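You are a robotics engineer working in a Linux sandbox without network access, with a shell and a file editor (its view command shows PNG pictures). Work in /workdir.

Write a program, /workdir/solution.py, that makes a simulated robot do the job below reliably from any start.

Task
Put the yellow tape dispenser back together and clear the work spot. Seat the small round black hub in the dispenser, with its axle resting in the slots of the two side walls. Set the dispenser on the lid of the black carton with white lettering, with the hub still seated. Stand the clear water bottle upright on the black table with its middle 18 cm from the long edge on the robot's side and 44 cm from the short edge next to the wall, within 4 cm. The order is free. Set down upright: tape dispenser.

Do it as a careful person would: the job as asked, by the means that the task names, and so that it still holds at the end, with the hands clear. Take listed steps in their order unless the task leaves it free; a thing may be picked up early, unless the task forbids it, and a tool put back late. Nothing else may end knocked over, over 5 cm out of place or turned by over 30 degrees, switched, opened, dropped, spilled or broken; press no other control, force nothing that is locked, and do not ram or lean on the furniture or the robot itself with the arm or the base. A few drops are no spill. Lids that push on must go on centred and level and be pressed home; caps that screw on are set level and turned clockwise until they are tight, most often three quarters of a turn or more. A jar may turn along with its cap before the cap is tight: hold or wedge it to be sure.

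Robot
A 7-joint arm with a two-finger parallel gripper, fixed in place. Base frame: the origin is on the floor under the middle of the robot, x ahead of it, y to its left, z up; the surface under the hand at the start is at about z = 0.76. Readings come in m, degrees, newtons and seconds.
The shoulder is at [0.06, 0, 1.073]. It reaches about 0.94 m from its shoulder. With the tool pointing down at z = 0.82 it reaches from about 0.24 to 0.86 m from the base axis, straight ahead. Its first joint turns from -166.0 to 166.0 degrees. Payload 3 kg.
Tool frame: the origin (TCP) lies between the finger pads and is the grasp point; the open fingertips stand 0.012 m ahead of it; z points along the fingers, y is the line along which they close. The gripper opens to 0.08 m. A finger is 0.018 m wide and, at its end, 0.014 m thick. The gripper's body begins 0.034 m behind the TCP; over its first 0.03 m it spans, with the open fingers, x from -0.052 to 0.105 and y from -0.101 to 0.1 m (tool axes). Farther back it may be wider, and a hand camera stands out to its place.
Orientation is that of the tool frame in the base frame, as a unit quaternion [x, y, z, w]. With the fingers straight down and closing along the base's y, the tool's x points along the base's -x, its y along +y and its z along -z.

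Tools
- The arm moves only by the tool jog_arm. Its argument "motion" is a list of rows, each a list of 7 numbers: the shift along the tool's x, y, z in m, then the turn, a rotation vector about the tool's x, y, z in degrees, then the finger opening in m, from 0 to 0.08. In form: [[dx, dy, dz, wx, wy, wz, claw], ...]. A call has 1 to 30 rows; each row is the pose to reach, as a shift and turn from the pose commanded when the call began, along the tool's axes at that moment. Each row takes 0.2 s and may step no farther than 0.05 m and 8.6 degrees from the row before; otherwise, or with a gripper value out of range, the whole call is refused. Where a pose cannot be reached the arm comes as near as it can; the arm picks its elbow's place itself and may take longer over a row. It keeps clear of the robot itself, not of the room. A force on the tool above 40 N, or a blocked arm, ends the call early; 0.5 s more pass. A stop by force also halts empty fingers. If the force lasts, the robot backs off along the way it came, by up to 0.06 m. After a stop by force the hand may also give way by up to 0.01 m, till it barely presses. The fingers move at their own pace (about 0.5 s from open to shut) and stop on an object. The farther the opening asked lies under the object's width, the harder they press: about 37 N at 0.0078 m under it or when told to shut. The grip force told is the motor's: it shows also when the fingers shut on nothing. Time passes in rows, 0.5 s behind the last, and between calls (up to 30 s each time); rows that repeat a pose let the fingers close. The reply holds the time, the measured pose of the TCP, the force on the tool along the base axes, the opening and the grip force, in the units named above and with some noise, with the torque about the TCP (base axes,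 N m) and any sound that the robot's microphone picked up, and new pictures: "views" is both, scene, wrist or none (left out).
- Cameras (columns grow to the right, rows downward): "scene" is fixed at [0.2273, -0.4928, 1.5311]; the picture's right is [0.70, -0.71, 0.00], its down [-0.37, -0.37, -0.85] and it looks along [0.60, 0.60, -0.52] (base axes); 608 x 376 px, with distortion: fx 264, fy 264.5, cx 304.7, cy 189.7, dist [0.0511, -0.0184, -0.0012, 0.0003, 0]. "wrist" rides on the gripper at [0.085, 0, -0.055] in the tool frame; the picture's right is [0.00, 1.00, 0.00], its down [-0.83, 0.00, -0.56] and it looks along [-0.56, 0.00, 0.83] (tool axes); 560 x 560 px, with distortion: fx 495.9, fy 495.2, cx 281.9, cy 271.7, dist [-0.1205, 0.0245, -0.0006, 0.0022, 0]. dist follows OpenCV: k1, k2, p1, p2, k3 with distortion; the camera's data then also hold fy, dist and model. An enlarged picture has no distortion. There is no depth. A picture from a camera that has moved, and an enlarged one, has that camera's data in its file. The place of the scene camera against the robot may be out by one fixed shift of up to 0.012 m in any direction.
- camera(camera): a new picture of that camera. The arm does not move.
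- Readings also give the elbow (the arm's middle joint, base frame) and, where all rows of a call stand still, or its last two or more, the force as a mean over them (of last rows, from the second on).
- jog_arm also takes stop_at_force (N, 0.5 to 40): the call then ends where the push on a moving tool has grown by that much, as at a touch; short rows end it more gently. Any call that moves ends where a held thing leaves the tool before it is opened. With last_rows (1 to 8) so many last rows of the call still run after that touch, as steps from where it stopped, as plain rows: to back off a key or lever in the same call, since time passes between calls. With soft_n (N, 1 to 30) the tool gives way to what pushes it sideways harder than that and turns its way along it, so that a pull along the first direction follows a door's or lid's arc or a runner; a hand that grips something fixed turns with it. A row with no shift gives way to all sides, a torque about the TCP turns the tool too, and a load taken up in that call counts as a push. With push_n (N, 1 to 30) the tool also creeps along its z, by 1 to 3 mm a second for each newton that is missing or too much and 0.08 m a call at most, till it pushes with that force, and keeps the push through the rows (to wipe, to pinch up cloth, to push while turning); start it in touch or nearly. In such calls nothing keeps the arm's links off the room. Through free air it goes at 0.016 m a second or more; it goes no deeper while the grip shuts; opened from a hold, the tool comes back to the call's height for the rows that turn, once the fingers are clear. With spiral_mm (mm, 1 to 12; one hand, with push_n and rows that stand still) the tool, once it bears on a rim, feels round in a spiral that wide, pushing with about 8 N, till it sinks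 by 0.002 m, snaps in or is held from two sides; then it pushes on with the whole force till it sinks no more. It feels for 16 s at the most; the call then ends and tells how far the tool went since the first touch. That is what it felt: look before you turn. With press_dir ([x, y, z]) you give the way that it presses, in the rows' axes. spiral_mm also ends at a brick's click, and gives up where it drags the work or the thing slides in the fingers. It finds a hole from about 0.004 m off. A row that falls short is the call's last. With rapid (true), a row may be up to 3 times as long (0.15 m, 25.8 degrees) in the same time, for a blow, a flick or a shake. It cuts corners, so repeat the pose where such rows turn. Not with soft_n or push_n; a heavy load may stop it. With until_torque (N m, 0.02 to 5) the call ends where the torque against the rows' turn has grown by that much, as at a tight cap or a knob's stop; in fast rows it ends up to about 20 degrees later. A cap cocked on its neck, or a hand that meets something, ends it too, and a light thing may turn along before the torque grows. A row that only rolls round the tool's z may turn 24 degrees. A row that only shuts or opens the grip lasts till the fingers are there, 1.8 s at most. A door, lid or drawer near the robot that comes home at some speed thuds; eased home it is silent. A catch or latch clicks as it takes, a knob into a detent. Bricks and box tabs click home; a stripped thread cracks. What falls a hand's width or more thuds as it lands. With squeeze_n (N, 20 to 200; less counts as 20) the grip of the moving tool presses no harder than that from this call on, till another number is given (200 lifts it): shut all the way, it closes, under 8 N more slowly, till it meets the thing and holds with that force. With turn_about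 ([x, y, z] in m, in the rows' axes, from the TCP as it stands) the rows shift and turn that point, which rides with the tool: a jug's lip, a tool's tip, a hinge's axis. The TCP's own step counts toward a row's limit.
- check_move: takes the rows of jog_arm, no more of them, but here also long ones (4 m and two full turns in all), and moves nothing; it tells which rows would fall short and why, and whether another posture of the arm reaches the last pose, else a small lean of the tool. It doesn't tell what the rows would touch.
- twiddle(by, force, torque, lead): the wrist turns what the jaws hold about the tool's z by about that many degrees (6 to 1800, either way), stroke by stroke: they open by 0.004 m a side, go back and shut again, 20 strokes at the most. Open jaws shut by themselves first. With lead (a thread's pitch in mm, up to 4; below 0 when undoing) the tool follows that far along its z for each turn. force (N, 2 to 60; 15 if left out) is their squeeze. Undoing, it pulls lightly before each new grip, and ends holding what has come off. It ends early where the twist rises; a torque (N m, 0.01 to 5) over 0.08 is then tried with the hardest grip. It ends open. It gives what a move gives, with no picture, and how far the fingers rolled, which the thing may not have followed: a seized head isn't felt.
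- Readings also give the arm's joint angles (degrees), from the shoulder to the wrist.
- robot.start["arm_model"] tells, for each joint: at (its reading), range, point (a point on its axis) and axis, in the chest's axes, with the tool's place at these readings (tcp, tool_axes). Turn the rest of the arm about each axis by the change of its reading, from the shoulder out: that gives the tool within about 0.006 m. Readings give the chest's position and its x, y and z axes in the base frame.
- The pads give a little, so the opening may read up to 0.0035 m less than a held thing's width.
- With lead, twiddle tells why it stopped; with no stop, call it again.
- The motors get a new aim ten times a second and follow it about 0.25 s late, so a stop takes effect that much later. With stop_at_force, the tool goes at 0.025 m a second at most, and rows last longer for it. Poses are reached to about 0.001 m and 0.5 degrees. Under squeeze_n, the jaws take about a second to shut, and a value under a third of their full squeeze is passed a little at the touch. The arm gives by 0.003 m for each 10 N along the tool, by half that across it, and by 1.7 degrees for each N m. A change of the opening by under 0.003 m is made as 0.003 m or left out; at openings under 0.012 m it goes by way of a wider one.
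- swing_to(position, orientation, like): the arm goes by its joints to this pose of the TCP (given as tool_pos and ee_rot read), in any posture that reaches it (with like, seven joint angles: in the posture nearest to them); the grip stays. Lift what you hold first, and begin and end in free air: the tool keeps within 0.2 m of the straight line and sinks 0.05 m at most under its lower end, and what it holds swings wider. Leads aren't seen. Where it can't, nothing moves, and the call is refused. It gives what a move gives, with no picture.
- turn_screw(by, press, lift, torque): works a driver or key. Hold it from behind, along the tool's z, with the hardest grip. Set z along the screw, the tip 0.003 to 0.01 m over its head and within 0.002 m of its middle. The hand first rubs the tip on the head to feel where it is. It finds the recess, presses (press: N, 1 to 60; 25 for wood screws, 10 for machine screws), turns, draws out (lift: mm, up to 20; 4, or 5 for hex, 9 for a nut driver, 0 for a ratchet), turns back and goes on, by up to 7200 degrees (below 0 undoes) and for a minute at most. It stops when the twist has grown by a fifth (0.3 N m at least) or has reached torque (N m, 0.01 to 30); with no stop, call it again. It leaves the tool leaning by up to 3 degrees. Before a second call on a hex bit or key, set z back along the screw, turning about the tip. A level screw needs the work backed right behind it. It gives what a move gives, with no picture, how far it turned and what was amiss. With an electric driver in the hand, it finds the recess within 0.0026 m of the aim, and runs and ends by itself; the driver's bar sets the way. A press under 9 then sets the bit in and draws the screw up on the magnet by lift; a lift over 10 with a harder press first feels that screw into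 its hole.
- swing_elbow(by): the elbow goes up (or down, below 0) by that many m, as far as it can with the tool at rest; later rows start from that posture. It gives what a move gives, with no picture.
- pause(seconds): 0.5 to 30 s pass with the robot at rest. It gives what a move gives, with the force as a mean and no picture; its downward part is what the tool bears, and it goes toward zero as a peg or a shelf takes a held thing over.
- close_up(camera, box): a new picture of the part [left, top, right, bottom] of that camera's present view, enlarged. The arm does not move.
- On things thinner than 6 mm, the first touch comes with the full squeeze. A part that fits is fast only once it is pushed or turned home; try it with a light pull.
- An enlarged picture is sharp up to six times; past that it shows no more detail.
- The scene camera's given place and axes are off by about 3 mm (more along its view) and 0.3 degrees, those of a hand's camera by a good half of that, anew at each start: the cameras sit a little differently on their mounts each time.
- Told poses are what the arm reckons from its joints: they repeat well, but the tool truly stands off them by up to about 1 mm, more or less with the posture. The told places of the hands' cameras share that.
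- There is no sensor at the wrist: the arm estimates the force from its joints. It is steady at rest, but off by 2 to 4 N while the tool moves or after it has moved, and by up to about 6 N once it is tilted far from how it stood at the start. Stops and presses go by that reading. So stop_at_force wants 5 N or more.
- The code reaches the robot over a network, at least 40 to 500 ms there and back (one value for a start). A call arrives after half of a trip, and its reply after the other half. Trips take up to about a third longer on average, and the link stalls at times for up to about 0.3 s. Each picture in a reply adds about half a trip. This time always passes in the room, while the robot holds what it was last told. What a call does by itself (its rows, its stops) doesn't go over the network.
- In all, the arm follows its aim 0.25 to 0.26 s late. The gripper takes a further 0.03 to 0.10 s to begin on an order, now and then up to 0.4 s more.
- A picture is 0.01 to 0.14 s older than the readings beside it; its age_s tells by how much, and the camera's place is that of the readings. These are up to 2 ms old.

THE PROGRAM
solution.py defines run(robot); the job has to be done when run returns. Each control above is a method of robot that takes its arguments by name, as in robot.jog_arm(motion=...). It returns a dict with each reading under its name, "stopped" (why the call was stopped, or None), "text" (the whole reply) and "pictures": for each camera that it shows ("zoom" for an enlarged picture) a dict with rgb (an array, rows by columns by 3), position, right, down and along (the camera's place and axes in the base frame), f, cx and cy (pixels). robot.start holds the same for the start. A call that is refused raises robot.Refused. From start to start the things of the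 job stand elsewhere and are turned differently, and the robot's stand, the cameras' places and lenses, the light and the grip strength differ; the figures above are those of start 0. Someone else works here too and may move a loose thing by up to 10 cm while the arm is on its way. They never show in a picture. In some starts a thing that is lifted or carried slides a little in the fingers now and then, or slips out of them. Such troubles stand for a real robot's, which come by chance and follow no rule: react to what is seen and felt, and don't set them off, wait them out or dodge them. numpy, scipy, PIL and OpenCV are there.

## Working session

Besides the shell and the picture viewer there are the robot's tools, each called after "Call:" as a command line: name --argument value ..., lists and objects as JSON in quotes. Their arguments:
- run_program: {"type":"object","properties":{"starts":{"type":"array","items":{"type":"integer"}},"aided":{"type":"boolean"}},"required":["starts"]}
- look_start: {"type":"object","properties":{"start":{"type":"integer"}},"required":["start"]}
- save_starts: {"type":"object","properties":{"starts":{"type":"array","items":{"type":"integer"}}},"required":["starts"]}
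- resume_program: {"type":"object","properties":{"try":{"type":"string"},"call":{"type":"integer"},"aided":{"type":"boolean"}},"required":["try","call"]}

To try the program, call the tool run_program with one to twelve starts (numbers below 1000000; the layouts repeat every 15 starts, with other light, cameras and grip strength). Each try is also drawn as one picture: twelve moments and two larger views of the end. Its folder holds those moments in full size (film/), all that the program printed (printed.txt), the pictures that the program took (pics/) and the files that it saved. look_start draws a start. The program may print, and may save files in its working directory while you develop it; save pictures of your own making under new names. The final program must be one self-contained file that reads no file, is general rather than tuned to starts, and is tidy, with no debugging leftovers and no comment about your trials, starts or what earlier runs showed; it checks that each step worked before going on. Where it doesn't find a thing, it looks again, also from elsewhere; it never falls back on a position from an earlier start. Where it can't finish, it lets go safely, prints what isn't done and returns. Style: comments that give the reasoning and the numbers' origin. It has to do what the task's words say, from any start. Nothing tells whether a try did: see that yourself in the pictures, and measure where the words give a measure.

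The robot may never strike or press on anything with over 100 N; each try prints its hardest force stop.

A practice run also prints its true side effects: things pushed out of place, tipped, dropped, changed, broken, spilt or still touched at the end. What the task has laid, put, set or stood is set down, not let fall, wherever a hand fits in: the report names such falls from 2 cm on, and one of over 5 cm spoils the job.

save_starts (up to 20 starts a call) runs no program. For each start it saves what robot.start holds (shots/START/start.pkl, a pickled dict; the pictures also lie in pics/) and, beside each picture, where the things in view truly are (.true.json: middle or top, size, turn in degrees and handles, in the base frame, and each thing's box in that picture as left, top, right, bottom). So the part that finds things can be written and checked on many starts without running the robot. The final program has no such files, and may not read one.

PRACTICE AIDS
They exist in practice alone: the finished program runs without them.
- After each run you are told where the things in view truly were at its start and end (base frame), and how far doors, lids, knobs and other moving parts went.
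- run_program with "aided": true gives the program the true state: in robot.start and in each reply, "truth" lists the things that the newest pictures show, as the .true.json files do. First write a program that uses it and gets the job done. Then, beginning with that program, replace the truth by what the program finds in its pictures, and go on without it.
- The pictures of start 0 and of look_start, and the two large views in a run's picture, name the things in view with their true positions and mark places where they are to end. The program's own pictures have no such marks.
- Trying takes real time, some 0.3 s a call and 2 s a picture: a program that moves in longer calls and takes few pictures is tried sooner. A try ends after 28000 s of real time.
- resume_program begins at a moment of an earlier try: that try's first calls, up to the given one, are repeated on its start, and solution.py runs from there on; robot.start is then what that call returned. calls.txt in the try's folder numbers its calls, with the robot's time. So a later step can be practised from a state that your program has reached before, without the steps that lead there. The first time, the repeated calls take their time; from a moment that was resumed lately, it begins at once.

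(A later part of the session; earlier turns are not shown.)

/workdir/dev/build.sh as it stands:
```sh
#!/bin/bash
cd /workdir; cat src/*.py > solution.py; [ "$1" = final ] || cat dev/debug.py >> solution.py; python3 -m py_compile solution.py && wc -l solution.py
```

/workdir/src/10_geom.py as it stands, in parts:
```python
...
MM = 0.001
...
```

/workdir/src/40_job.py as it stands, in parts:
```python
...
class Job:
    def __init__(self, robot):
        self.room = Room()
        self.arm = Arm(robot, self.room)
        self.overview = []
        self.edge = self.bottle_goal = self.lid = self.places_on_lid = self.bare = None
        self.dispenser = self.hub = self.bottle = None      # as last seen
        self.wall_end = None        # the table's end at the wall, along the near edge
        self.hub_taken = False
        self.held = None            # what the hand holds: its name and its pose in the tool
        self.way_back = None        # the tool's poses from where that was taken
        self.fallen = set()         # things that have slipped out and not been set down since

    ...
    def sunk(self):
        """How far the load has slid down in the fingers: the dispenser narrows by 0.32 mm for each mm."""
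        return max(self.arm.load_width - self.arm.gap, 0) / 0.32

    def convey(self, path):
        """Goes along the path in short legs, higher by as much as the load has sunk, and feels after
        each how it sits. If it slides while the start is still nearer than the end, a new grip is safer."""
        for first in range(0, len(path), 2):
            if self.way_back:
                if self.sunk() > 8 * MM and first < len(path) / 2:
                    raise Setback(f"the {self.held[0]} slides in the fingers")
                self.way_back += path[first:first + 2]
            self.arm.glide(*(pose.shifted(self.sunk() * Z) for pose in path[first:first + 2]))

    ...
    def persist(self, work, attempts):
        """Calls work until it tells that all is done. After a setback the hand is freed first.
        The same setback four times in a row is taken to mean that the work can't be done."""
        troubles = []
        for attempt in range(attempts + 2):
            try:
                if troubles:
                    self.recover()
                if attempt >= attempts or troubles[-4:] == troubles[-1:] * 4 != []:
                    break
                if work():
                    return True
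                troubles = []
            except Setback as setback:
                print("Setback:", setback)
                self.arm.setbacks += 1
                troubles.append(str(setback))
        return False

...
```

```bash
cd /workdir; python3 - <<'E'
p='src/40_job.py'; s=open(p).read()
def rep(a,b):
    global s
    assert s.count(a)==1,(s.count(a),a)
    s=s.replace(a,b)
rep('''                if self.sunk() > 8 * MM and first < len(path) / 2:
                    raise''','''                if self.sunk() > 8 * MM and first < len(path) / 2 and self.regrips < 3:
                    self.regrips += 1
                    raise''')
rep('''        self.fallen = set() ''','''        self.regrips = 0
        self.fallen = set() ''')
rep('''                if attempt >= attempts or troubles[-4:] == troubles[-1:] * 4 != []:
''','''                if attempt >= attempts or len(troubles) >= 4 and len(set(troubles[-4:])) == 1:
''')
open(p,'w').write(s)
E
dev/build.sh
```

```text
1634 solution.py
```

Call:
run_program --starts '[55,51,52,62,63,64,65,66,67,68,69,70]' --aided true

```text
start 55: the program ran to its end; ended at 307 s after 186 calls; force stops 0; side effects: none; picture: runs/040_start55/film.png
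truly, at the start (base frame, m): tape hub middle [0.565, -0.115, 0.781], turned 120.0 degrees; tape dispenser middle [0.896, 0.192, 0.811], turned 115.0 degrees; carton top top [0.719, 0.498, 1.034], turned 90.0 degrees; water bottle middle [0.722, 0.311, 0.878], turned 38.0 degrees; black work table top [0.61, -0.237, 0.76], turned 90.0 degrees; bucket lid middle [0.406, 0.403, 1.038], turned 90.0 degrees; red bucket middle [0.406, 0.403, 0.888], turned 90.0 degrees
truly, at the end (base frame, m): tape hub middle [0.735, 0.522, 1.107], turned 45.0 degrees; tape dispenser middle [0.711, 0.498, 1.085], turned -45.0 degrees; water bottle middle [0.402, 0.155, 0.878], turned 53.0 degrees; black work table top [0.61, -0.237, 0.76], turned 90.0 degrees; bottle cap middle [0.402, 0.155, 0.991], turned 53.0 degrees; bucket lid middle [0.406, 0.403, 1.038], turned 90.0 degrees
truly, parts that move: carton lid turns from 0 (shut) to 115 (open) degrees: -0 at the start, -0 to -0 on the way, -0 at the end

start 51: the program ran to its end; ended at 318 s after 185 calls; force stops 0; side effects: none; picture: runs/040_start51/film.png
truly, at the start (base frame, m): tape hub middle [0.565, -0.165, 0.781], turned 120.0 degrees; dispenser hub seat top [0.873, 0.102, 0.796], turned -180.0 degrees; tape dispenser middle [0.873, 0.135, 0.811], turned -180.0 degrees; carton top top [0.719, 0.448, 1.034], turned 90.0 degrees; water bottle middle [0.722, 0.261, 0.878], turned 38.0 degrees; black work table top [0.61, -0.287, 0.76], turned 90.0 degrees
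truly, at the end (base frame, m): tape hub middle [0.754, 0.447, 1.107], turned 0.0 degrees; dispenser hub seat top [0.753, 0.446, 1.07], turned -90.0 degrees; tape dispenser middle [0.72, 0.446, 1.085], turned -90.0 degrees; carton top top [0.719, 0.448, 1.034], turned 90.0 degrees; water bottle middle [0.398, 0.102, 0.878], turned 53.0 degrees; black work table top [0.61, -0.287, 0.76], turned 90.0 degrees; bottle cap middle [0.398, 0.102, 0.991], turned 53.0 degrees; bucket lid middle [0.406, 0.353, 1.038], turned 90.0 degrees
truly, parts that move: carton lid turns from 0 (shut) to 115 (open) degrees: -0 at the start, -0 to -0 on the way, -0 at the end

start 52: the program ran to its end; ended at 322 s after 199 calls; force stops 0; side effects: none; picture: runs/040_start52/film.png
truly, at the start (base frame, m): tape hub middle [0.615, -0.015, 0.781], turned 120.0 degrees; dispenser hub seat top [0.897, 0.226, 0.796], turned -5.0 degrees; tape dispenser middle [0.894, 0.193, 0.811], turned -5.0 degrees; carton top top [0.769, 0.598, 1.034], turned 90.0 degrees; water bottle middle [0.772, 0.411, 0.878], turned 38.0 degrees; black work table top [0.66, -0.137, 0.76], turned 90.0 degrees; bucket lid middle [0.456, 0.503, 1.038], turned 90.0 degrees; red bucket middle [0.456, 0.503, 0.888], turned 90.0 degrees
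truly, at the end (base frame, m): tape hub middle [0.771, 0.538, 1.107], turned 0.0 degrees; dispenser hub seat top [0.772, 0.539, 1.07], turned -90.0 degrees; tape dispenser middle [0.738, 0.539, 1.085], turned -90.0 degrees; water bottle middle [0.454, 0.25, 0.878], turned 38.0 degrees; black work table top [0.66, -0.137, 0.76], turned 90.0 degrees; bottle cap middle [0.454, 0.25, 0.991], turned 38.0 degrees; bucket lid middle [0.456, 0.503, 1.038], turned 90.0 degrees
truly, parts that move: carton lid turns from 0 (shut) to 115 (open) degrees: -0 at the start, -0 to -0 on the way, -0 at the end

start 62: the program ran to its end; ended at 848 s after 504 calls; force stops 0; side effects: none; picture: runs/040_start62/film.png
truly, at the start (base frame, m): tape hub middle [0.565, -0.165, 0.781], turned 120.0 degrees; dispenser hub seat top [0.952, -0.016, 0.796], turned -7.0 degrees; tape dispenser middle [0.948, -0.049, 0.811], turned -7.0 degrees; carton top top [0.719, 0.448, 1.034], turned 90.0 degrees; water bottle middle [0.722, 0.261, 0.878], turned 38.0 degrees; black work table top [0.61, -0.287, 0.76], turned 90.0 degrees
truly, at the end (base frame, m): tape hub middle [0.565, -0.165, 0.781], turned 120.0 degrees; dispenser hub seat top [0.56, -0.391, 0.796], turned -128.0 degrees; tape dispenser middle [0.534, -0.37, 0.811], turned -128.0 degrees; carton top top [0.719, 0.448, 1.034], turned 90.0 degrees; water bottle middle [0.401, 0.108, 0.878], turned 68.0 degrees; black work table top [0.61, -0.287, 0.76], turned 90.0 degrees; bottle cap middle [0.401, 0.108, 0.991], turned 68.0 degrees; bucket lid middle [0.406, 0.353, 1.038], turned 90.0 degrees
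truly, parts that move: carton lid turns from 0 (shut) to 115 (open) degrees: -0 at the start, -0 to -0 on the way, -0 at the end
Not done: the dispenser does not stand on the lid with its hub seated.

start 63: the program ran to its end; ended at 2555 s after 1410 calls; force stops 0; side effects: none; picture: runs/040_start63/film.png
truly, at the start (base frame, m): tape hub middle [0.354, -0.446, 0.781], turned 75.0 degrees; tape dispenser middle [0.648, -0.637, 0.811], turned -58.0 degrees; carton top top [0.896, -0.121, 1.034], turned 45.0 degrees; water bottle middle [0.765, -0.256, 0.878], turned -7.0 degrees; black work table top [0.299, -0.564, 0.76], turned 45.0 degrees; bucket lid middle [0.607, 0.033, 1.038], turned 45.0 degrees; red bucket middle [0.607, 0.033, 0.888], turned 45.0 degrees
truly, at the end (base frame, m): carton top top [0.898, -0.119, 1.034], turned 44.0 degrees; water bottle middle [0.421, -0.145, 0.878], turned 23.0 degrees; black work table top [0.299, -0.564, 0.76], turned 45.0 degrees; bottle cap middle [0.421, -0.145, 0.991], turned 23.0 degrees; bucket lid middle [0.607, 0.033, 1.038], turned 45.0 degrees
truly, parts that move: carton lid turns from 0 (shut) to 115 (open) degrees: -0 at the start, -0 to -0 on the way, -0 at the end; glaze pail handle turns from 0 (shut) to 236 (open) degrees: -0 at the start, -0 to -0 on the way, -0 at the end; spray bottle trigger turns from 0 (shut) to 20 (open) degrees: -0 at the start, -0 to -0 on the way, -0 at the end
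Setback: the hub is not to be seen
Setback: the hub is not to be seen
Setback: the hub is not to be seen
Setback: the hub is no longer where it was
Setback: the hub is not to be seen
Setback: the hub is not to be seen
Setback: the hub is no longer where it was
Setback: the hub is not to be seen
Setback: the hub is not to be seen
Setback: the hub is not to be seen
Setback: the hub is not to be seen
Not done: the dispenser does not stand on the lid with its hub seated.

start 64: the program ran to its end; ended at 296 s after 189 calls; force stops 0; side effects: none; picture: runs/040_start64/film.png
truly, at the start (base frame, m): tape hub middle [0.615, -0.065, 0.781], turned 120.0 degrees; dispenser hub seat top [0.921, -0.083, 0.796], turned -114.0 degrees; tape dispenser middle [0.891, -0.069, 0.811], turned -114.0 degrees; carton top top [0.769, 0.548, 1.034], turned 90.0 degrees; water bottle middle [0.772, 0.361, 0.878], turned 38.0 degrees; black work table top [0.66, -0.187, 0.76], turned 90.0 degrees; bucket lid middle [0.456, 0.453, 1.038], turned 90.0 degrees
truly, at the end (base frame, m): tape hub middle [0.791, 0.489, 1.107], turned 0.0 degrees; dispenser hub seat top [0.792, 0.49, 1.07], turned -90.0 degrees; tape dispenser middle [0.759, 0.49, 1.085], turned -90.0 degrees; water bottle middle [0.45, 0.199, 0.878], turned 38.0 degrees; black work table top [0.66, -0.187, 0.76], turned 90.0 degrees; bottle cap middle [0.45, 0.199, 0.991], turned 38.0 degrees; bucket lid middle [0.456, 0.453, 1.038], turned 90.0 degrees
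truly, parts that move: carton lid turns from 0 (shut) to 115 (open) degrees: -0 at the start, -0 to -0 on the way, -0 at the end

start 65: the program ran to its end; ended at 772 s after 407 calls; force stops 0; side effects: none; picture: runs/040_start65/film.png
truly, at the start (base frame, m): tape hub middle [0.565, -0.015, 0.781], turned 120.0 degrees; dispenser hub seat top [0.885, 0.056, 0.796], turned -16.0 degrees; tape dispenser middle [0.876, 0.024, 0.811], turned -16.0 degrees; water bottle middle [0.722, 0.411, 0.878], turned 38.0 degrees; black work table top [0.61, -0.137, 0.76], turned 90.0 degrees
truly, at the end (base frame, m): tape hub middle [0.742, 0.541, 1.107], turned -180.0 degrees; dispenser hub seat top [0.742, 0.541, 1.07], turned -90.0 degrees; tape dispenser middle [0.709, 0.541, 1.085], turned -90.0 degrees; water bottle middle [0.4, 0.255, 0.878], turned 54.0 degrees; black work table top [0.61, -0.137, 0.76], turned 90.0 degrees; bottle cap middle [0.4, 0.255, 0.991], turned 54.0 degrees; bucket lid middle [0.406, 0.503, 1.038], turned 90.0 degrees
truly, parts that move: carton lid turns from 0 (shut) to 115 (open) degrees: -0 at the start, -0 to -0 on the way, -0 at the end
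Setback: the hub is not to be seen
Setback: the hub is not to be seen

start 66: the program ran to its end; ended at 1246 s after 628 calls; force stops 0; side effects: none; picture: runs/040_start66/film.png
truly, at the start (base frame, m): tape hub middle [0.565, -0.165, 0.781], turned 120.0 degrees; dispenser hub seat top [0.873, 0.102, 0.796], turned -180.0 degrees; tape dispenser middle [0.873, 0.135, 0.811], turned -180.0 degrees; carton top top [0.719, 0.448, 1.034], turned 90.0 degrees; water bottle middle [0.722, 0.261, 0.878], turned 38.0 degrees; black work table top [0.61, -0.287, 0.76], turned 90.0 degrees
truly, at the end (base frame, m): tape hub middle [0.754, 0.447, 1.107], turned 1.0 degrees; dispenser hub seat top [0.754, 0.447, 1.07], turned -90.0 degrees; tape dispenser middle [0.72, 0.447, 1.085], turned -90.0 degrees; carton top top [0.719, 0.448, 1.034], turned 90.0 degrees; water bottle middle [0.403, 0.109, 0.878], turned 53.0 degrees; black work table top [0.61, -0.287, 0.76], turned 90.0 degrees; bottle cap middle [0.403, 0.109, 0.991], turned 53.0 degrees; bucket lid middle [0.406, 0.353, 1.038], turned 90.0 degrees
truly, parts that move: carton lid turns from 0 (shut) to 115 (open) degrees: -0 at the start, -0 to -0 on the way, -0 at the end
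Setback: the dispenser slides in the fingers
Setback: what was held has slipped out of the fingers
Setback: the hub is not to be seen
Setback: what was held has slipped out of the fingers
Setback: the hub is not to be seen
Setback: what was held has slipped out of the fingers

start 67: the program ran to its end; ended at 588 s after 388 calls; force stops 0; side effects: none; picture: runs/040_start67/film.png
truly, at the start (base frame, m): tape hub middle [0.615, -0.015, 0.781], turned 120.0 degrees; dispenser hub seat top [0.897, 0.226, 0.796], turned -5.0 degrees; tape dispenser middle [0.894, 0.193, 0.811], turned -5.0 degrees; carton top top [0.769, 0.598, 1.034], turned 90.0 degrees; water bottle middle [0.772, 0.411, 0.878], turned 38.0 degrees; black work table top [0.66, -0.137, 0.76], turned 90.0 degrees; bucket lid middle [0.456, 0.503, 1.038], turned 90.0 degrees; red bucket middle [0.456, 0.503, 0.888], turned 90.0 degrees
truly, at the end (base frame, m): dispenser hub seat top [0.772, 0.541, 1.07], turned -90.0 degrees; tape dispenser middle [0.739, 0.541, 1.085], turned -90.0 degrees; water bottle middle [0.451, 0.251, 0.878], turned 38.0 degrees; black work table top [0.66, -0.137, 0.76], turned 90.0 degrees; bottle cap middle [0.451, 0.251, 0.991], turned 38.0 degrees; bucket lid middle [0.456, 0.503, 1.038], turned 90.0 degrees
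truly, parts that move: carton lid turns from 0 (shut) to 115 (open) degrees: -0 at the start, -0 to -0 on the way, -0 at the end
Setback: the hub does not go down into the slots
Setback: the dispenser slides in the fingers
Setback: what was held has slipped out of the fingers

start 68: the program ran to its end; ended at 335 s after 200 calls; force stops 0; side effects: none; picture: runs/040_start68/film.png
truly, at the start (base frame, m): tape hub middle [0.565, -0.115, 0.781], turned 120.0 degrees; dispenser hub seat top [0.857, 0.183, 0.796], turned -13.0 degrees; tape dispenser middle [0.85, 0.151, 0.811], turned -13.0 degrees; carton top top [0.719, 0.498, 1.034], turned 90.0 degrees; water bottle middle [0.722, 0.311, 0.878], turned 38.0 degrees; black work table top [0.61, -0.237, 0.76], turned 90.0 degrees; bucket lid middle [0.406, 0.403, 1.038], turned 90.0 degrees
truly, at the end (base frame, m): tape hub middle [0.734, 0.522, 1.107], turned 45.0 degrees; tape dispenser middle [0.71, 0.498, 1.085], turned -45.0 degrees; water bottle middle [0.403, 0.15, 0.878], turned 53.0 degrees; black work table top [0.61, -0.237, 0.76], turned 90.0 degrees; bottle cap middle [0.403, 0.15, 0.991], turned 53.0 degrees; bucket lid middle [0.406, 0.403, 1.038], turned 90.0 degrees
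truly, parts that move: carton lid turns from 0 (shut) to 115 (open) degrees: -0 at the start, -0 to -0 on the way, -0 at the end

start 69: the program ran to its end; ended at 304 s after 190 calls; force stops 0; side effects: none; picture: runs/040_start69/film.png
truly, at the start (base frame, m): tape hub middle [0.565, -0.165, 0.781], turned 120.0 degrees; dispenser hub seat top [0.919, -0.049, 0.796], turned -19.0 degrees; tape dispenser middle [0.909, -0.08, 0.811], turned -19.0 degrees; carton top top [0.719, 0.448, 1.034], turned 90.0 degrees; water bottle middle [0.722, 0.261, 0.878], turned 38.0 degrees; black work table top [0.61, -0.287, 0.76], turned 90.0 degrees
truly, at the end (base frame, m): tape hub middle [0.754, 0.447, 1.107], turned 0.0 degrees; dispenser hub seat top [0.753, 0.446, 1.07], turned -90.0 degrees; tape dispenser middle [0.72, 0.446, 1.085], turned -90.0 degrees; carton top top [0.719, 0.448, 1.034], turned 90.0 degrees; water bottle middle [0.399, 0.1, 0.878], turned 53.0 degrees; black work table top [0.61, -0.287, 0.76], turned 90.0 degrees; bottle cap middle [0.399, 0.1, 0.991], turned 53.0 degrees; bucket lid middle [0.406, 0.353, 1.038], turned 90.0 degrees
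truly, parts that move: carton lid turns from 0 (shut) to 115 (open) degrees: -0 at the start, -0 to -0 on the way, -0 at the end

start 70: the program ran to its end; ended at 360 s after 221 calls; force stops 0; side effects: none; picture: runs/040_start70/film.png
truly, at the start (base frame, m): tape hub middle [0.565, -0.115, 0.781], turned 120.0 degrees; dispenser hub seat top [0.866, 0.177, 0.796], turned 115.0 degrees; tape dispenser middle [0.896, 0.192, 0.811], turned 115.0 degrees; carton top top [0.719, 0.498, 1.034], turned 90.0 degrees; water bottle middle [0.722, 0.311, 0.878], turned 38.0 degrees; black work table top [0.61, -0.237, 0.76], turned 90.0 degrees
truly, at the end (base frame, m): tape hub middle [0.733, 0.519, 1.107], turned 45.0 degrees; tape dispenser middle [0.71, 0.495, 1.085], turned -45.0 degrees; water bottle middle [0.401, 0.154, 0.878], turned 68.0 degrees; black work table top [0.61, -0.237, 0.76], turned 90.0 degrees; bottle cap middle [0.401, 0.154, 0.991], turned 68.0 degrees; bucket lid middle [0.406, 0.403, 1.038], turned 90.0 degrees
truly, parts that move: carton lid turns from 0 (shut) to 115 (open) degrees: -0 at the start, -0 to -0 on the way, -0 at the end
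```

```bash
cd /workdir; grep -H -E "moved|sunk" runs/040_*/log.txt | cut -c10-190; for s in 62 63; do echo == $s; cut -c1-200 runs/040_start$s/log.txt | head -60; done
```

```text
start51/log.txt:[ 236.1 #135]    sunk 4.7 z [ 0.601 -0.03   1.064]
start51/log.txt:[ 241.2 #138]    sunk 9.1 z [0.668 0.255 1.13 ]
start51/log.txt:[ 244.5 #140]    sunk 14.1 z [0.712 0.444 1.135]
start52/log.txt:[  91.6 #55]    sunk 3.7 z [0.86  0.191 0.863]
start52/log.txt:[ 256.9 #158]    (moved tape hub [0.771 0.523 1.112] -> [0.771 0.538 1.107] 0.0 90 )
start55/log.txt:[ 233.4 #140]    sunk 3.4 z [0.703 0.491 1.124]
start62/log.txt:[  84.8 #52]    (moved tape dispenser [ 0.948 -0.049  0.811] -> [ 0.926 -0.047  0.819] -7.0 18 )
start63/log.txt:[  90.6 #57]    (moved tape dispenser [ 0.648 -0.637  0.811] -> [ 0.642 -0.628  0.817] -58.0 12 )
start64/log.txt:[ 234.6 #148]    (moved tape hub [0.792 0.474 1.112] -> [0.792 0.491 1.107] -1.0 90 )
start64/log.txt:[ 234.6 #148]    (moved tape dispenser [0.759 0.479 1.091] -> [0.759 0.49  1.085] -90.0 0 )
start65/log.txt:[ 193.0 #115]    (moved tape hub [0.742 0.524 1.112] -> [0.742 0.54  1.107] 180.0 89 )
start66/log.txt:[ 108.8 #60]    sunk 1.6 z [ 0.781 -0.222  0.883]
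start66/log.txt:[ 427.5 #231]    sunk 23.7 z [ 0.526 -0.366  0.843]
start66/log.txt:[1090.4 #543]    sunk 3.7 z [ 0.583 -0.108  1.002]
start67/log.txt:[ 101.2 #60]    sunk 2.5 z [0.838 0.14  0.922]
start67/log.txt:[ 457.0 #307]    sunk 29.7 z [ 0.613 -0.226  0.85 ]
start67/log.txt:[ 461.1 #309]    (moved tape hub [ 0.647 -0.242  0.891] -> [ 0.647 -0.241  0.833] 156.0 90 )
start67/log.txt:[ 509.9 #338]    sunk 5.0 z [0.666 0.102 1.085]
start67/log.txt:[ 528.2 #348]    (moved tape hub [0.772 0.525 1.112] -> [0.772 0.539 1.107] 178.0 90 )
start69/log.txt:[ 233.6 #145]    sunk 5.6 z [0.665 0.255 1.124]
== 62
[   0.0 #0] > survey
[  28.2 #19]   find_lid [ 720.3  445.2 1037.7] az-0.3 zt0.0@143 | true [0.719, 0.448, 1.034] 90.0 None  shares[0.73, 0.0, 0.0, 0.0, 0.0, 0.0]
[  28.2 #19]   survey None  
[  28.2 #19] > calibrate
[  34.0 #22]   find_hub [ 567.1 -166.1  781.3] az-0.6 zt12.0@32 | true [0.565, -0.165, 0.781] 120.0 13  shares[0.9, 0.89, 0.9]
[  48.9 #30]   calibrate None   shares[0.75, 0.98, 0.95, 0.93, 0.93, 0.97]
[  56.7 #33]   find_dispenser [947.8 -49.7 760. ] az-96.8 zt0.0@164 | true [0.948, -0.049, 0.811] -7.0 0  shares[0.95, 0.95, 0.46, 0.46, 0.19]
[  59.9 #35]   find_hub [ 564.9 -164.4  781.2] az-1.4 zt13.0@29 | true [0.565, -0.165, 0.781] 120.0 13  shares[0.91, 0.92, 0.91]
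[  59.9 #35] > bring_to_work_spot
[  68.1 #40]   refit Dispenser [947.9 -49.6 760. ] az-96.8 zt0.0@167 shares[0.94]
[  70.3 #42]   refit Dispenser [948.1 -49.9 760. ] az-96.7 zt0.0@156 shares[0.98]
[  82.7 #51]   feel False  | q[-2 70 -3 51 -2 34 96] gap 0.045 F[ 1.3 -1.3  0.4] z 0.8276
[  82.7 #51]   approach [948.2 -49.8 760. ] az-96.7 zt0.0@156  
[  84.8 #52]    (moved tape dispenser [ 0.948 -0.049  0.811] -> [ 0.926 -0.047  0.819] -7.0 18 )
[  88.2 #54]   clasp None  | q[ 0 61 -4 67 -3 28 98] gap 0.0138 F[-0.4 -0.9  4.9] z 0.8340
[ 112.2 #69]    stopped: stopped in row 12: the force on the tool changed by as much as was asked; the commanded pose now lies on the r [0.0, -1.6, -3.4] 0.0138
[ 113.4 #70]   feel True  | q[ -81   42   47  113  -42   47 -151] gap 0.0138 F[ 1.2 -1.4 -5.5] z 0.8348
[ 118.6 #73]   bring_to_work_spot None  
[ 126.3 #77]   find_dispenser [ 532. -370.  760.] az141.6 zt0.0@-146 | true [0.533, -0.371, 0.811] -128.0 0  shares[0.98, 0.98, 0.67, 0.67, 0.1]
[ 130.5 #79]   find_hub [ 565.1 -164.1  781.2] az-0.6 zt13.0@28 | true [0.565, -0.165, 0.781] 120.0 13  shares[0.92, 0.92, 0.91]
[ 130.5 #79] > bring_to_work_spot
[ 141.4 #84]   refit Dispenser [ 532.6 -370.5  760. ] az141.6 zt0.0@174 shares[0.93]
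[ 143.6 #86]   refit Dispenser [ 531.2 -369.   760.2] az141.6 zt0.0@159 shares[1.0]
[ 155.9 #95]   feel False  | q[ -38   29    0  120    0   30 -180] gap 0.08 F[1.5 0.1 0.7] z 0.8116
[ 155.9 #95]   approach [ 532.1 -369.7  760.2] az141.6 zt0.0@159  
[ 159.3 #97]   clasp None  | q[ -38   29    0  120    0   30 -180] gap 0.0669 F[ 2.7  0.2 -0.1] z 0.8116
[ 167.5 #102]    stopped: stopped in row 14: the force on the tool changed by as much as was asked; the commanded pose now lies on the r [0.4, 0.4, -5.9] 0.0669
[ 168.7 #103]   feel True  | q[ -39   29    1  120   -1   30 -179] gap 0.0669 F[ 0.7  0.8 -5.7] z 0.8117
[ 173.3 #106]   bring_to_work_spot None  
[ 180.3 #109]   find_dispenser [ 532.5 -369.6  759.8] az142.1 zt0.0@-133 | true [0.533, -0.37, 0.811] -128.0 0  shares[0.98, 0.98, 0.67, 0.67, 0.1]
[ 183.2 #111]   find_hub [ 565.1 -164.7  781.2] az-1.3 zt13.0@28 | true [0.565, -0.165, 0.781] 120.0 13  shares[0.91, 0.92, 0.91]
[ 183.2 #111] > bring_to_work_spot
[ 193.8 #116]   refit Dispenser [ 532.7 -369.9  759.9] az142.1 zt0.0@179 shares[0.93]
[ 196.0 #118]   refit Dispenser [ 531.3 -368.4  760.1] az142.1 zt0.0@163 shares[1.0]
[ 208.4 #127]   feel False  | q[ -40   29    2  120   -2   31 -179] gap 0.079 F[ 1.5 -0.9  0.8] z 0.8122
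[ 208.4 #127]   approach [ 532.6 -369.4  760.1] az142.1 zt0.0@163  
[ 211.7 #129]   clasp None  | q[ -40   29    2  120   -2   31 -179] gap 0.0667 F[ 1.8 -0.6  0.7] z 0.8122
[ 219.8 #134]    stopped: stopped in row 14: the force on the tool changed by as much as was asked; the commanded pose now lies on the r [0.8, -0.2, -6.9] 0.0667
[ 221.0 #135]   feel True  | q[ -39   29    1  120   -1   30 -179] gap 0.0667 F[-0.6  0.5 -5.4] z 0.8123
[ 226.0 #138]   bring_to_work_spot None  
[ 232.9 #141]   find_dispenser [ 533.5 -369.   759.6] az141.9 zt0.0@-138 | true [0.534, -0.37, 0.811] -128.0 0  shares[0.98, 0.98, 0.67, 0.67, 0.08]
[ 235.8 #143]   find_hub [ 565.2 -164.3  781.2] az-0.6 zt13.0@29 | true [0.565, -0.165, 0.781] 120.0 13  shares[0.91, 0.91, 0.91]
[ 235.8 #143] > bring_to_work_spot
[ 246.4 #148]   refit Dispenser [ 533.8 -368.9  759.8] az142.0 zt0.0@179 shares[0.93]
[ 248.8 #150]   refit Dispenser [ 532.4 -367.9  760.1] az142.0 zt0.0@160 shares[1.0]
[ 255.8 #154]   feel False  | q[ -38   29    0  120    0   31 -180] gap 0.0787 F[-0.3 -0.2 -0.5] z 0.8121
[ 255.8 #154]   approach [ 533.6 -368.8  760.1] az142.0 zt0.0@160  
[ 259.1 #156]   clasp None  | q[ -38   29    0  120    0   31 -180] gap 0.0667 F[ 2.5 -0.6 -1.3] z 0.8121
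[ 267.5 #161]    stopped: stopped in row 15: the force on the tool changed by as much as was asked; the commanded pose now lies on the r [1.3, 1.6, -4.1] 0.0667
[ 268.7 #162]   feel True  | q[ -39   29    1  120   -1   31 -180] gap 0.0666 F[ 0.8  1.2 -4.7] z 0.8123
[ 273.6 #165]   bring_to_work_spot None  
[ 280.6 #168]   find_dispenser [ 533.4 -369.   759.9] az142.3 zt0.0@-148 | true [0.534, -0.37, 0.811] -127.0 0  shares[0.97, 0.97, 0.67, 0.67, 0.08]
[ 284.7 #170]   find_hub [ 565.2 -164.3  781.2] az-0.6 zt13.0@28 | true [0.565, -0.165, 0.781] 120.0 13  shares[0.91, 0.91, 0.91]
[ 284.7 #170] > bring_to_work_spot
[ 295.2 #175]   refit Dispenser [ 533.8 -369.1  760. ] az142.3 zt0.0@174 shares[0.93]
[ 297.4 #177]   refit Dispenser [ 532.3 -368.3  760.1] az142.3 zt0.0@159 shares[1.0]
[ 306.6 #183]   feel False  | q[ -39   29    1  120   -2   31 -179] gap 0.0787 F[ 1.4 -1.5  0.8] z 0.8119
[ 306.6 #183]   approach [ 533.3 -369.1  760.1] az142.3 zt0.0@159  
[ 310.0 #185]   clasp None  | q[ -40   29    2  120   -1   31 -180] gap 0.0668 F[1.2 0.2 6.2] z 0.8118
[ 318.2 #190]    stopped: stopped in row 15: the force on the tool changed by as much as was asked; the commanded pose now lies on the r [0.9, 0.1, -6.4] 0.0668
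== 63
[   0.0 #0] > survey
[  36.7 #24]   find_lid [ 892.4 -124.7 1029.2] az-45.3 zt0.0@79 | true [0.896, -0.121, 1.034] 45.0 None  shares[0.85, 0.31, 0.4, 0.51, 0.85, 0.84]
[  36.7 #24]   survey None  
[  36.7 #24] > calibrate
[  44.1 #27]   find_hub [ 349.1 -443.9  781.1] az0.1 zt14.2@-17 | true [0.354, -0.446, 0.781] 75.0 13  shares[0.92, 0.92, 0.92]
[  58.1 #35]   calibrate None   shares[0.96, 0.82, 0.95, 0.95, 0.93, 0.95]
[  65.3 #38]   find_dispenser [ 647.7 -637.6  759.8] az-148.2 zt0.0@106 | true [0.648, -0.637, 0.811] -58.0 0  shares[0.95, 0.51, 0.95, 0.95, 0.22]
[  68.0 #40]   find_hub [ 353.3 -445.4  781.1] az0.8 zt13.2@-15 | true [0.354, -0.446, 0.781] 75.0 13  shares[0.96, 0.95, 0.95]
[  68.0 #40] > bring_to_work_spot
[  75.8 #45]   refit Dispenser [ 646.8 -638.1  759.9] az-148.3 zt0.0@159 shares[0.94]
[  77.8 #47]   refit Dispenser [ 646.4 -638.3  759.8] az-148.3 zt0.0@135 shares[0.97]
[  89.2 #56]   feel False  | q[-39  70 -14  48  10  49 100] gap 0.0448 F[ 0.7  0.6 -0.3] z 0.8290
[  89.2 #56]   approach [ 647.6 -637.5  759.8] az-148.3 zt0.0@135  
[  90.6 #57]    (moved tape dispenser [ 0.648 -0.637  0.811] -> [ 0.642 -0.628  0.817] -58.0 12 )
[  93.8 #59]   clasp None  | q[-38  64 -15  58  10  45  99] gap 0.0144 F[-2.2 -2.2 -0.1] z 0.8335
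[ 117.9 #74]    stopped: stopped in row 13: the force on the tool changed by as much as was asked; the commanded pose now lies on the r [0.6, 1.9, -4.5] 0.0141
[ 119.1 #75]   feel True  | q[-107   34   32  114  -27   41 -161] gap 0.0141 F[ 0.6  0.9 -5.9] z 0.8332
[ 123.7 #78]   bring_to_work_spot None  
[ 130.2 #81]   find_dispenser [ 182.2 -588.2  760.2] az102.3 zt0.0@134 | true [0.183, -0.588, 0.811] -168.0 0  shares[0.97, 0.68, 0.16, 0.13, 0.07]
[ 134.2 #83]   find_hub [ 353.5 -445.5  781.2] az-0.0 zt13.0@-15 | true [0.354, -0.446, 0.781] 75.0 13  shares[0.95, 0.95, 0.95]
[ 134.2 #83] > take_hub
[ 155.2 #99]   feel False  | q[-67  28   7 131 122  28  21] gap 0.0798 F[-0.8  0.   0. ] z 0.7852 shares[0.93, 0.95]
[ 155.2 #99]   approach [ 353.6 -445.7  781.3] az-0.0 zt12.8@-14  
[ 158.4 #101]   clasp None  | q[-67  28   7 131 122  28  21] gap 0.0737 F[-0.6  0.1  0.3] z 0.7851
[ 160.4 #102]   take_hub None  
[ 160.4 #102] > seat_hub
[ 169.7 #106]   hub_in_hand [0.1 0.  5.4] az90.2 zt122.1@0   shares[0.98, 0.98, 0.97]
[ 169.7 #106]   refit Dispenser [ 181.3 -589.1  760. ] az102.3 zt0.0@-56 shares[0.92]
[ 172.6 #108]   hub_in_hand [-0.1  0.1  5.8] az90.2 zt122.1@0   shares[0.96, 0.96, 0.96]
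[ 172.6 #108]   refit Dispenser [ 182.4 -588.9  760. ] az102.3 zt0.0@-104 shares[0.99]
[ 172.6 #108]   aim_at_slots [ 186.5 -622.2  837.6] az-167.3 zt147.9@13 | true [0.183, -0.588, 0.811] -168.0 0  shares[0.94]
[ 180.0 #111]    stopped: stopped in row 21: the force on the tool changed by as much as was asked; the commanded pose now lies on the r [0.6, 0.3, 0.6] 0.0737
[ 181.2 #112]   feel True  | q[ -95   37   11  103   34   51 -122] gap 0.0737 F[0.8 0.5 0.5] z 0.8388
[ 185.0 #115]   seat_hub None  
[ 190.4 #118]   find_dispenser [ 181.7 -588.5  760.9] az101.8 zt0.0@111 | true [0.182, -0.589, 0.811] -168.0 0  shares[1.0, 0.62, 0.24]
[ 200.8 #123]   find_hub_in_dispenser None | true [0.189, -0.621, 0.833] -78.0 90  shares[0.85, 0.53, 0.86, 0.6]
[ 419.2 #245] !! SETBACK the hub is not to be seen shares[0.18, 0.16, 0.17, 0.21, 0.21, 0.18]
[ 419.2 #245] > recover
[ 419.2 #245]   recover None  
[ 424.4 #248]   find_dispenser [ 181.6 -588.7  760.7] az101.8 zt0.0@-22 | true [0.182, -0.589, 0.811] -168.0 0  shares[0.57, 0.41, 0.96, 0.14]
[ 434.7 #253]   find_hub_in_dispenser None | true [0.189, -0.621, 0.833] -78.0 90  shares[0.83, 0.3, 0.85, 0.5]
[ 680.7 #389] !! SETBACK the hub is not to be seen shares[0.2, 0.26, 0.18, 0.24, 0.25, 0.2]
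[ 680.7 #389] > recover
[ 680.7 #389]   recover None  
[ 683.9 #391]   find_dispenser [ 181.6 -588.9  760.7] az101.8 zt0.0@145 | true [0.182, -0.589, 0.811] -168.0 0  shares[0.97, 0.45]
[ 694.1 #396]   find_hub_in_dispenser None | true [0.189, -0.621, 0.833] -78.0 90  shares[0.85, 0.5, 0.83, 0.29]
[ 943.2 #527] !! SETBACK the hub is not to be seen shares[0.16, 0.18, 0.15, 0.21, 0.17, 0.16]
[ 943.2 #527] > recover
[ 943.2 #527]   recover None  
[ 948.9 #530]   find_dispenser [ 181.3 -588.7  760.4] az101.8 zt0.0@-23 | true [0.182, -0.589, 0.811] -168.0 0  shares[0.97, 0.97, 0.46, 0.12, 0.12]
[ 959.7 #536]   find_hub_in_dispenser [-36.2  -1.5  88.9] az-90.1 zt89.0@89 | true [0.189, -0.621, 0.833] -78.0 90  shares[0.88, 0.44, 0.84, 0.67]
[ 959.7 #536] > take_hub
[ 963.9 #540] !! SETBACK the hub is no longer where it was shares[0.37]
[ 963.9 #540] > recover
[ 963.9 #540]   recover None  
[ 970.3 #543]   find_dispenser [ 182.  -588.8  760.6] az101.8 zt0.0@150 | true [0.182, -0.589, 0.811] -168.0 0  shares[0.97, 0.47, 0.37, 0.13, 0.22]
[ 979.5 #548]   find_hub_in_dispenser None | true [0.189, -0.621, 0.833] -78.0 90  shares[0.84, 0.46, 0.88, 0.4]
[1212.0 #671] !! SETBACK the hub is not to be seen shares[0.29, 0.31, 0.26, 0.3, 0.21, 0.23]
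[1212.0 #671] > recover
[1212.0 #671]   recover None  
```

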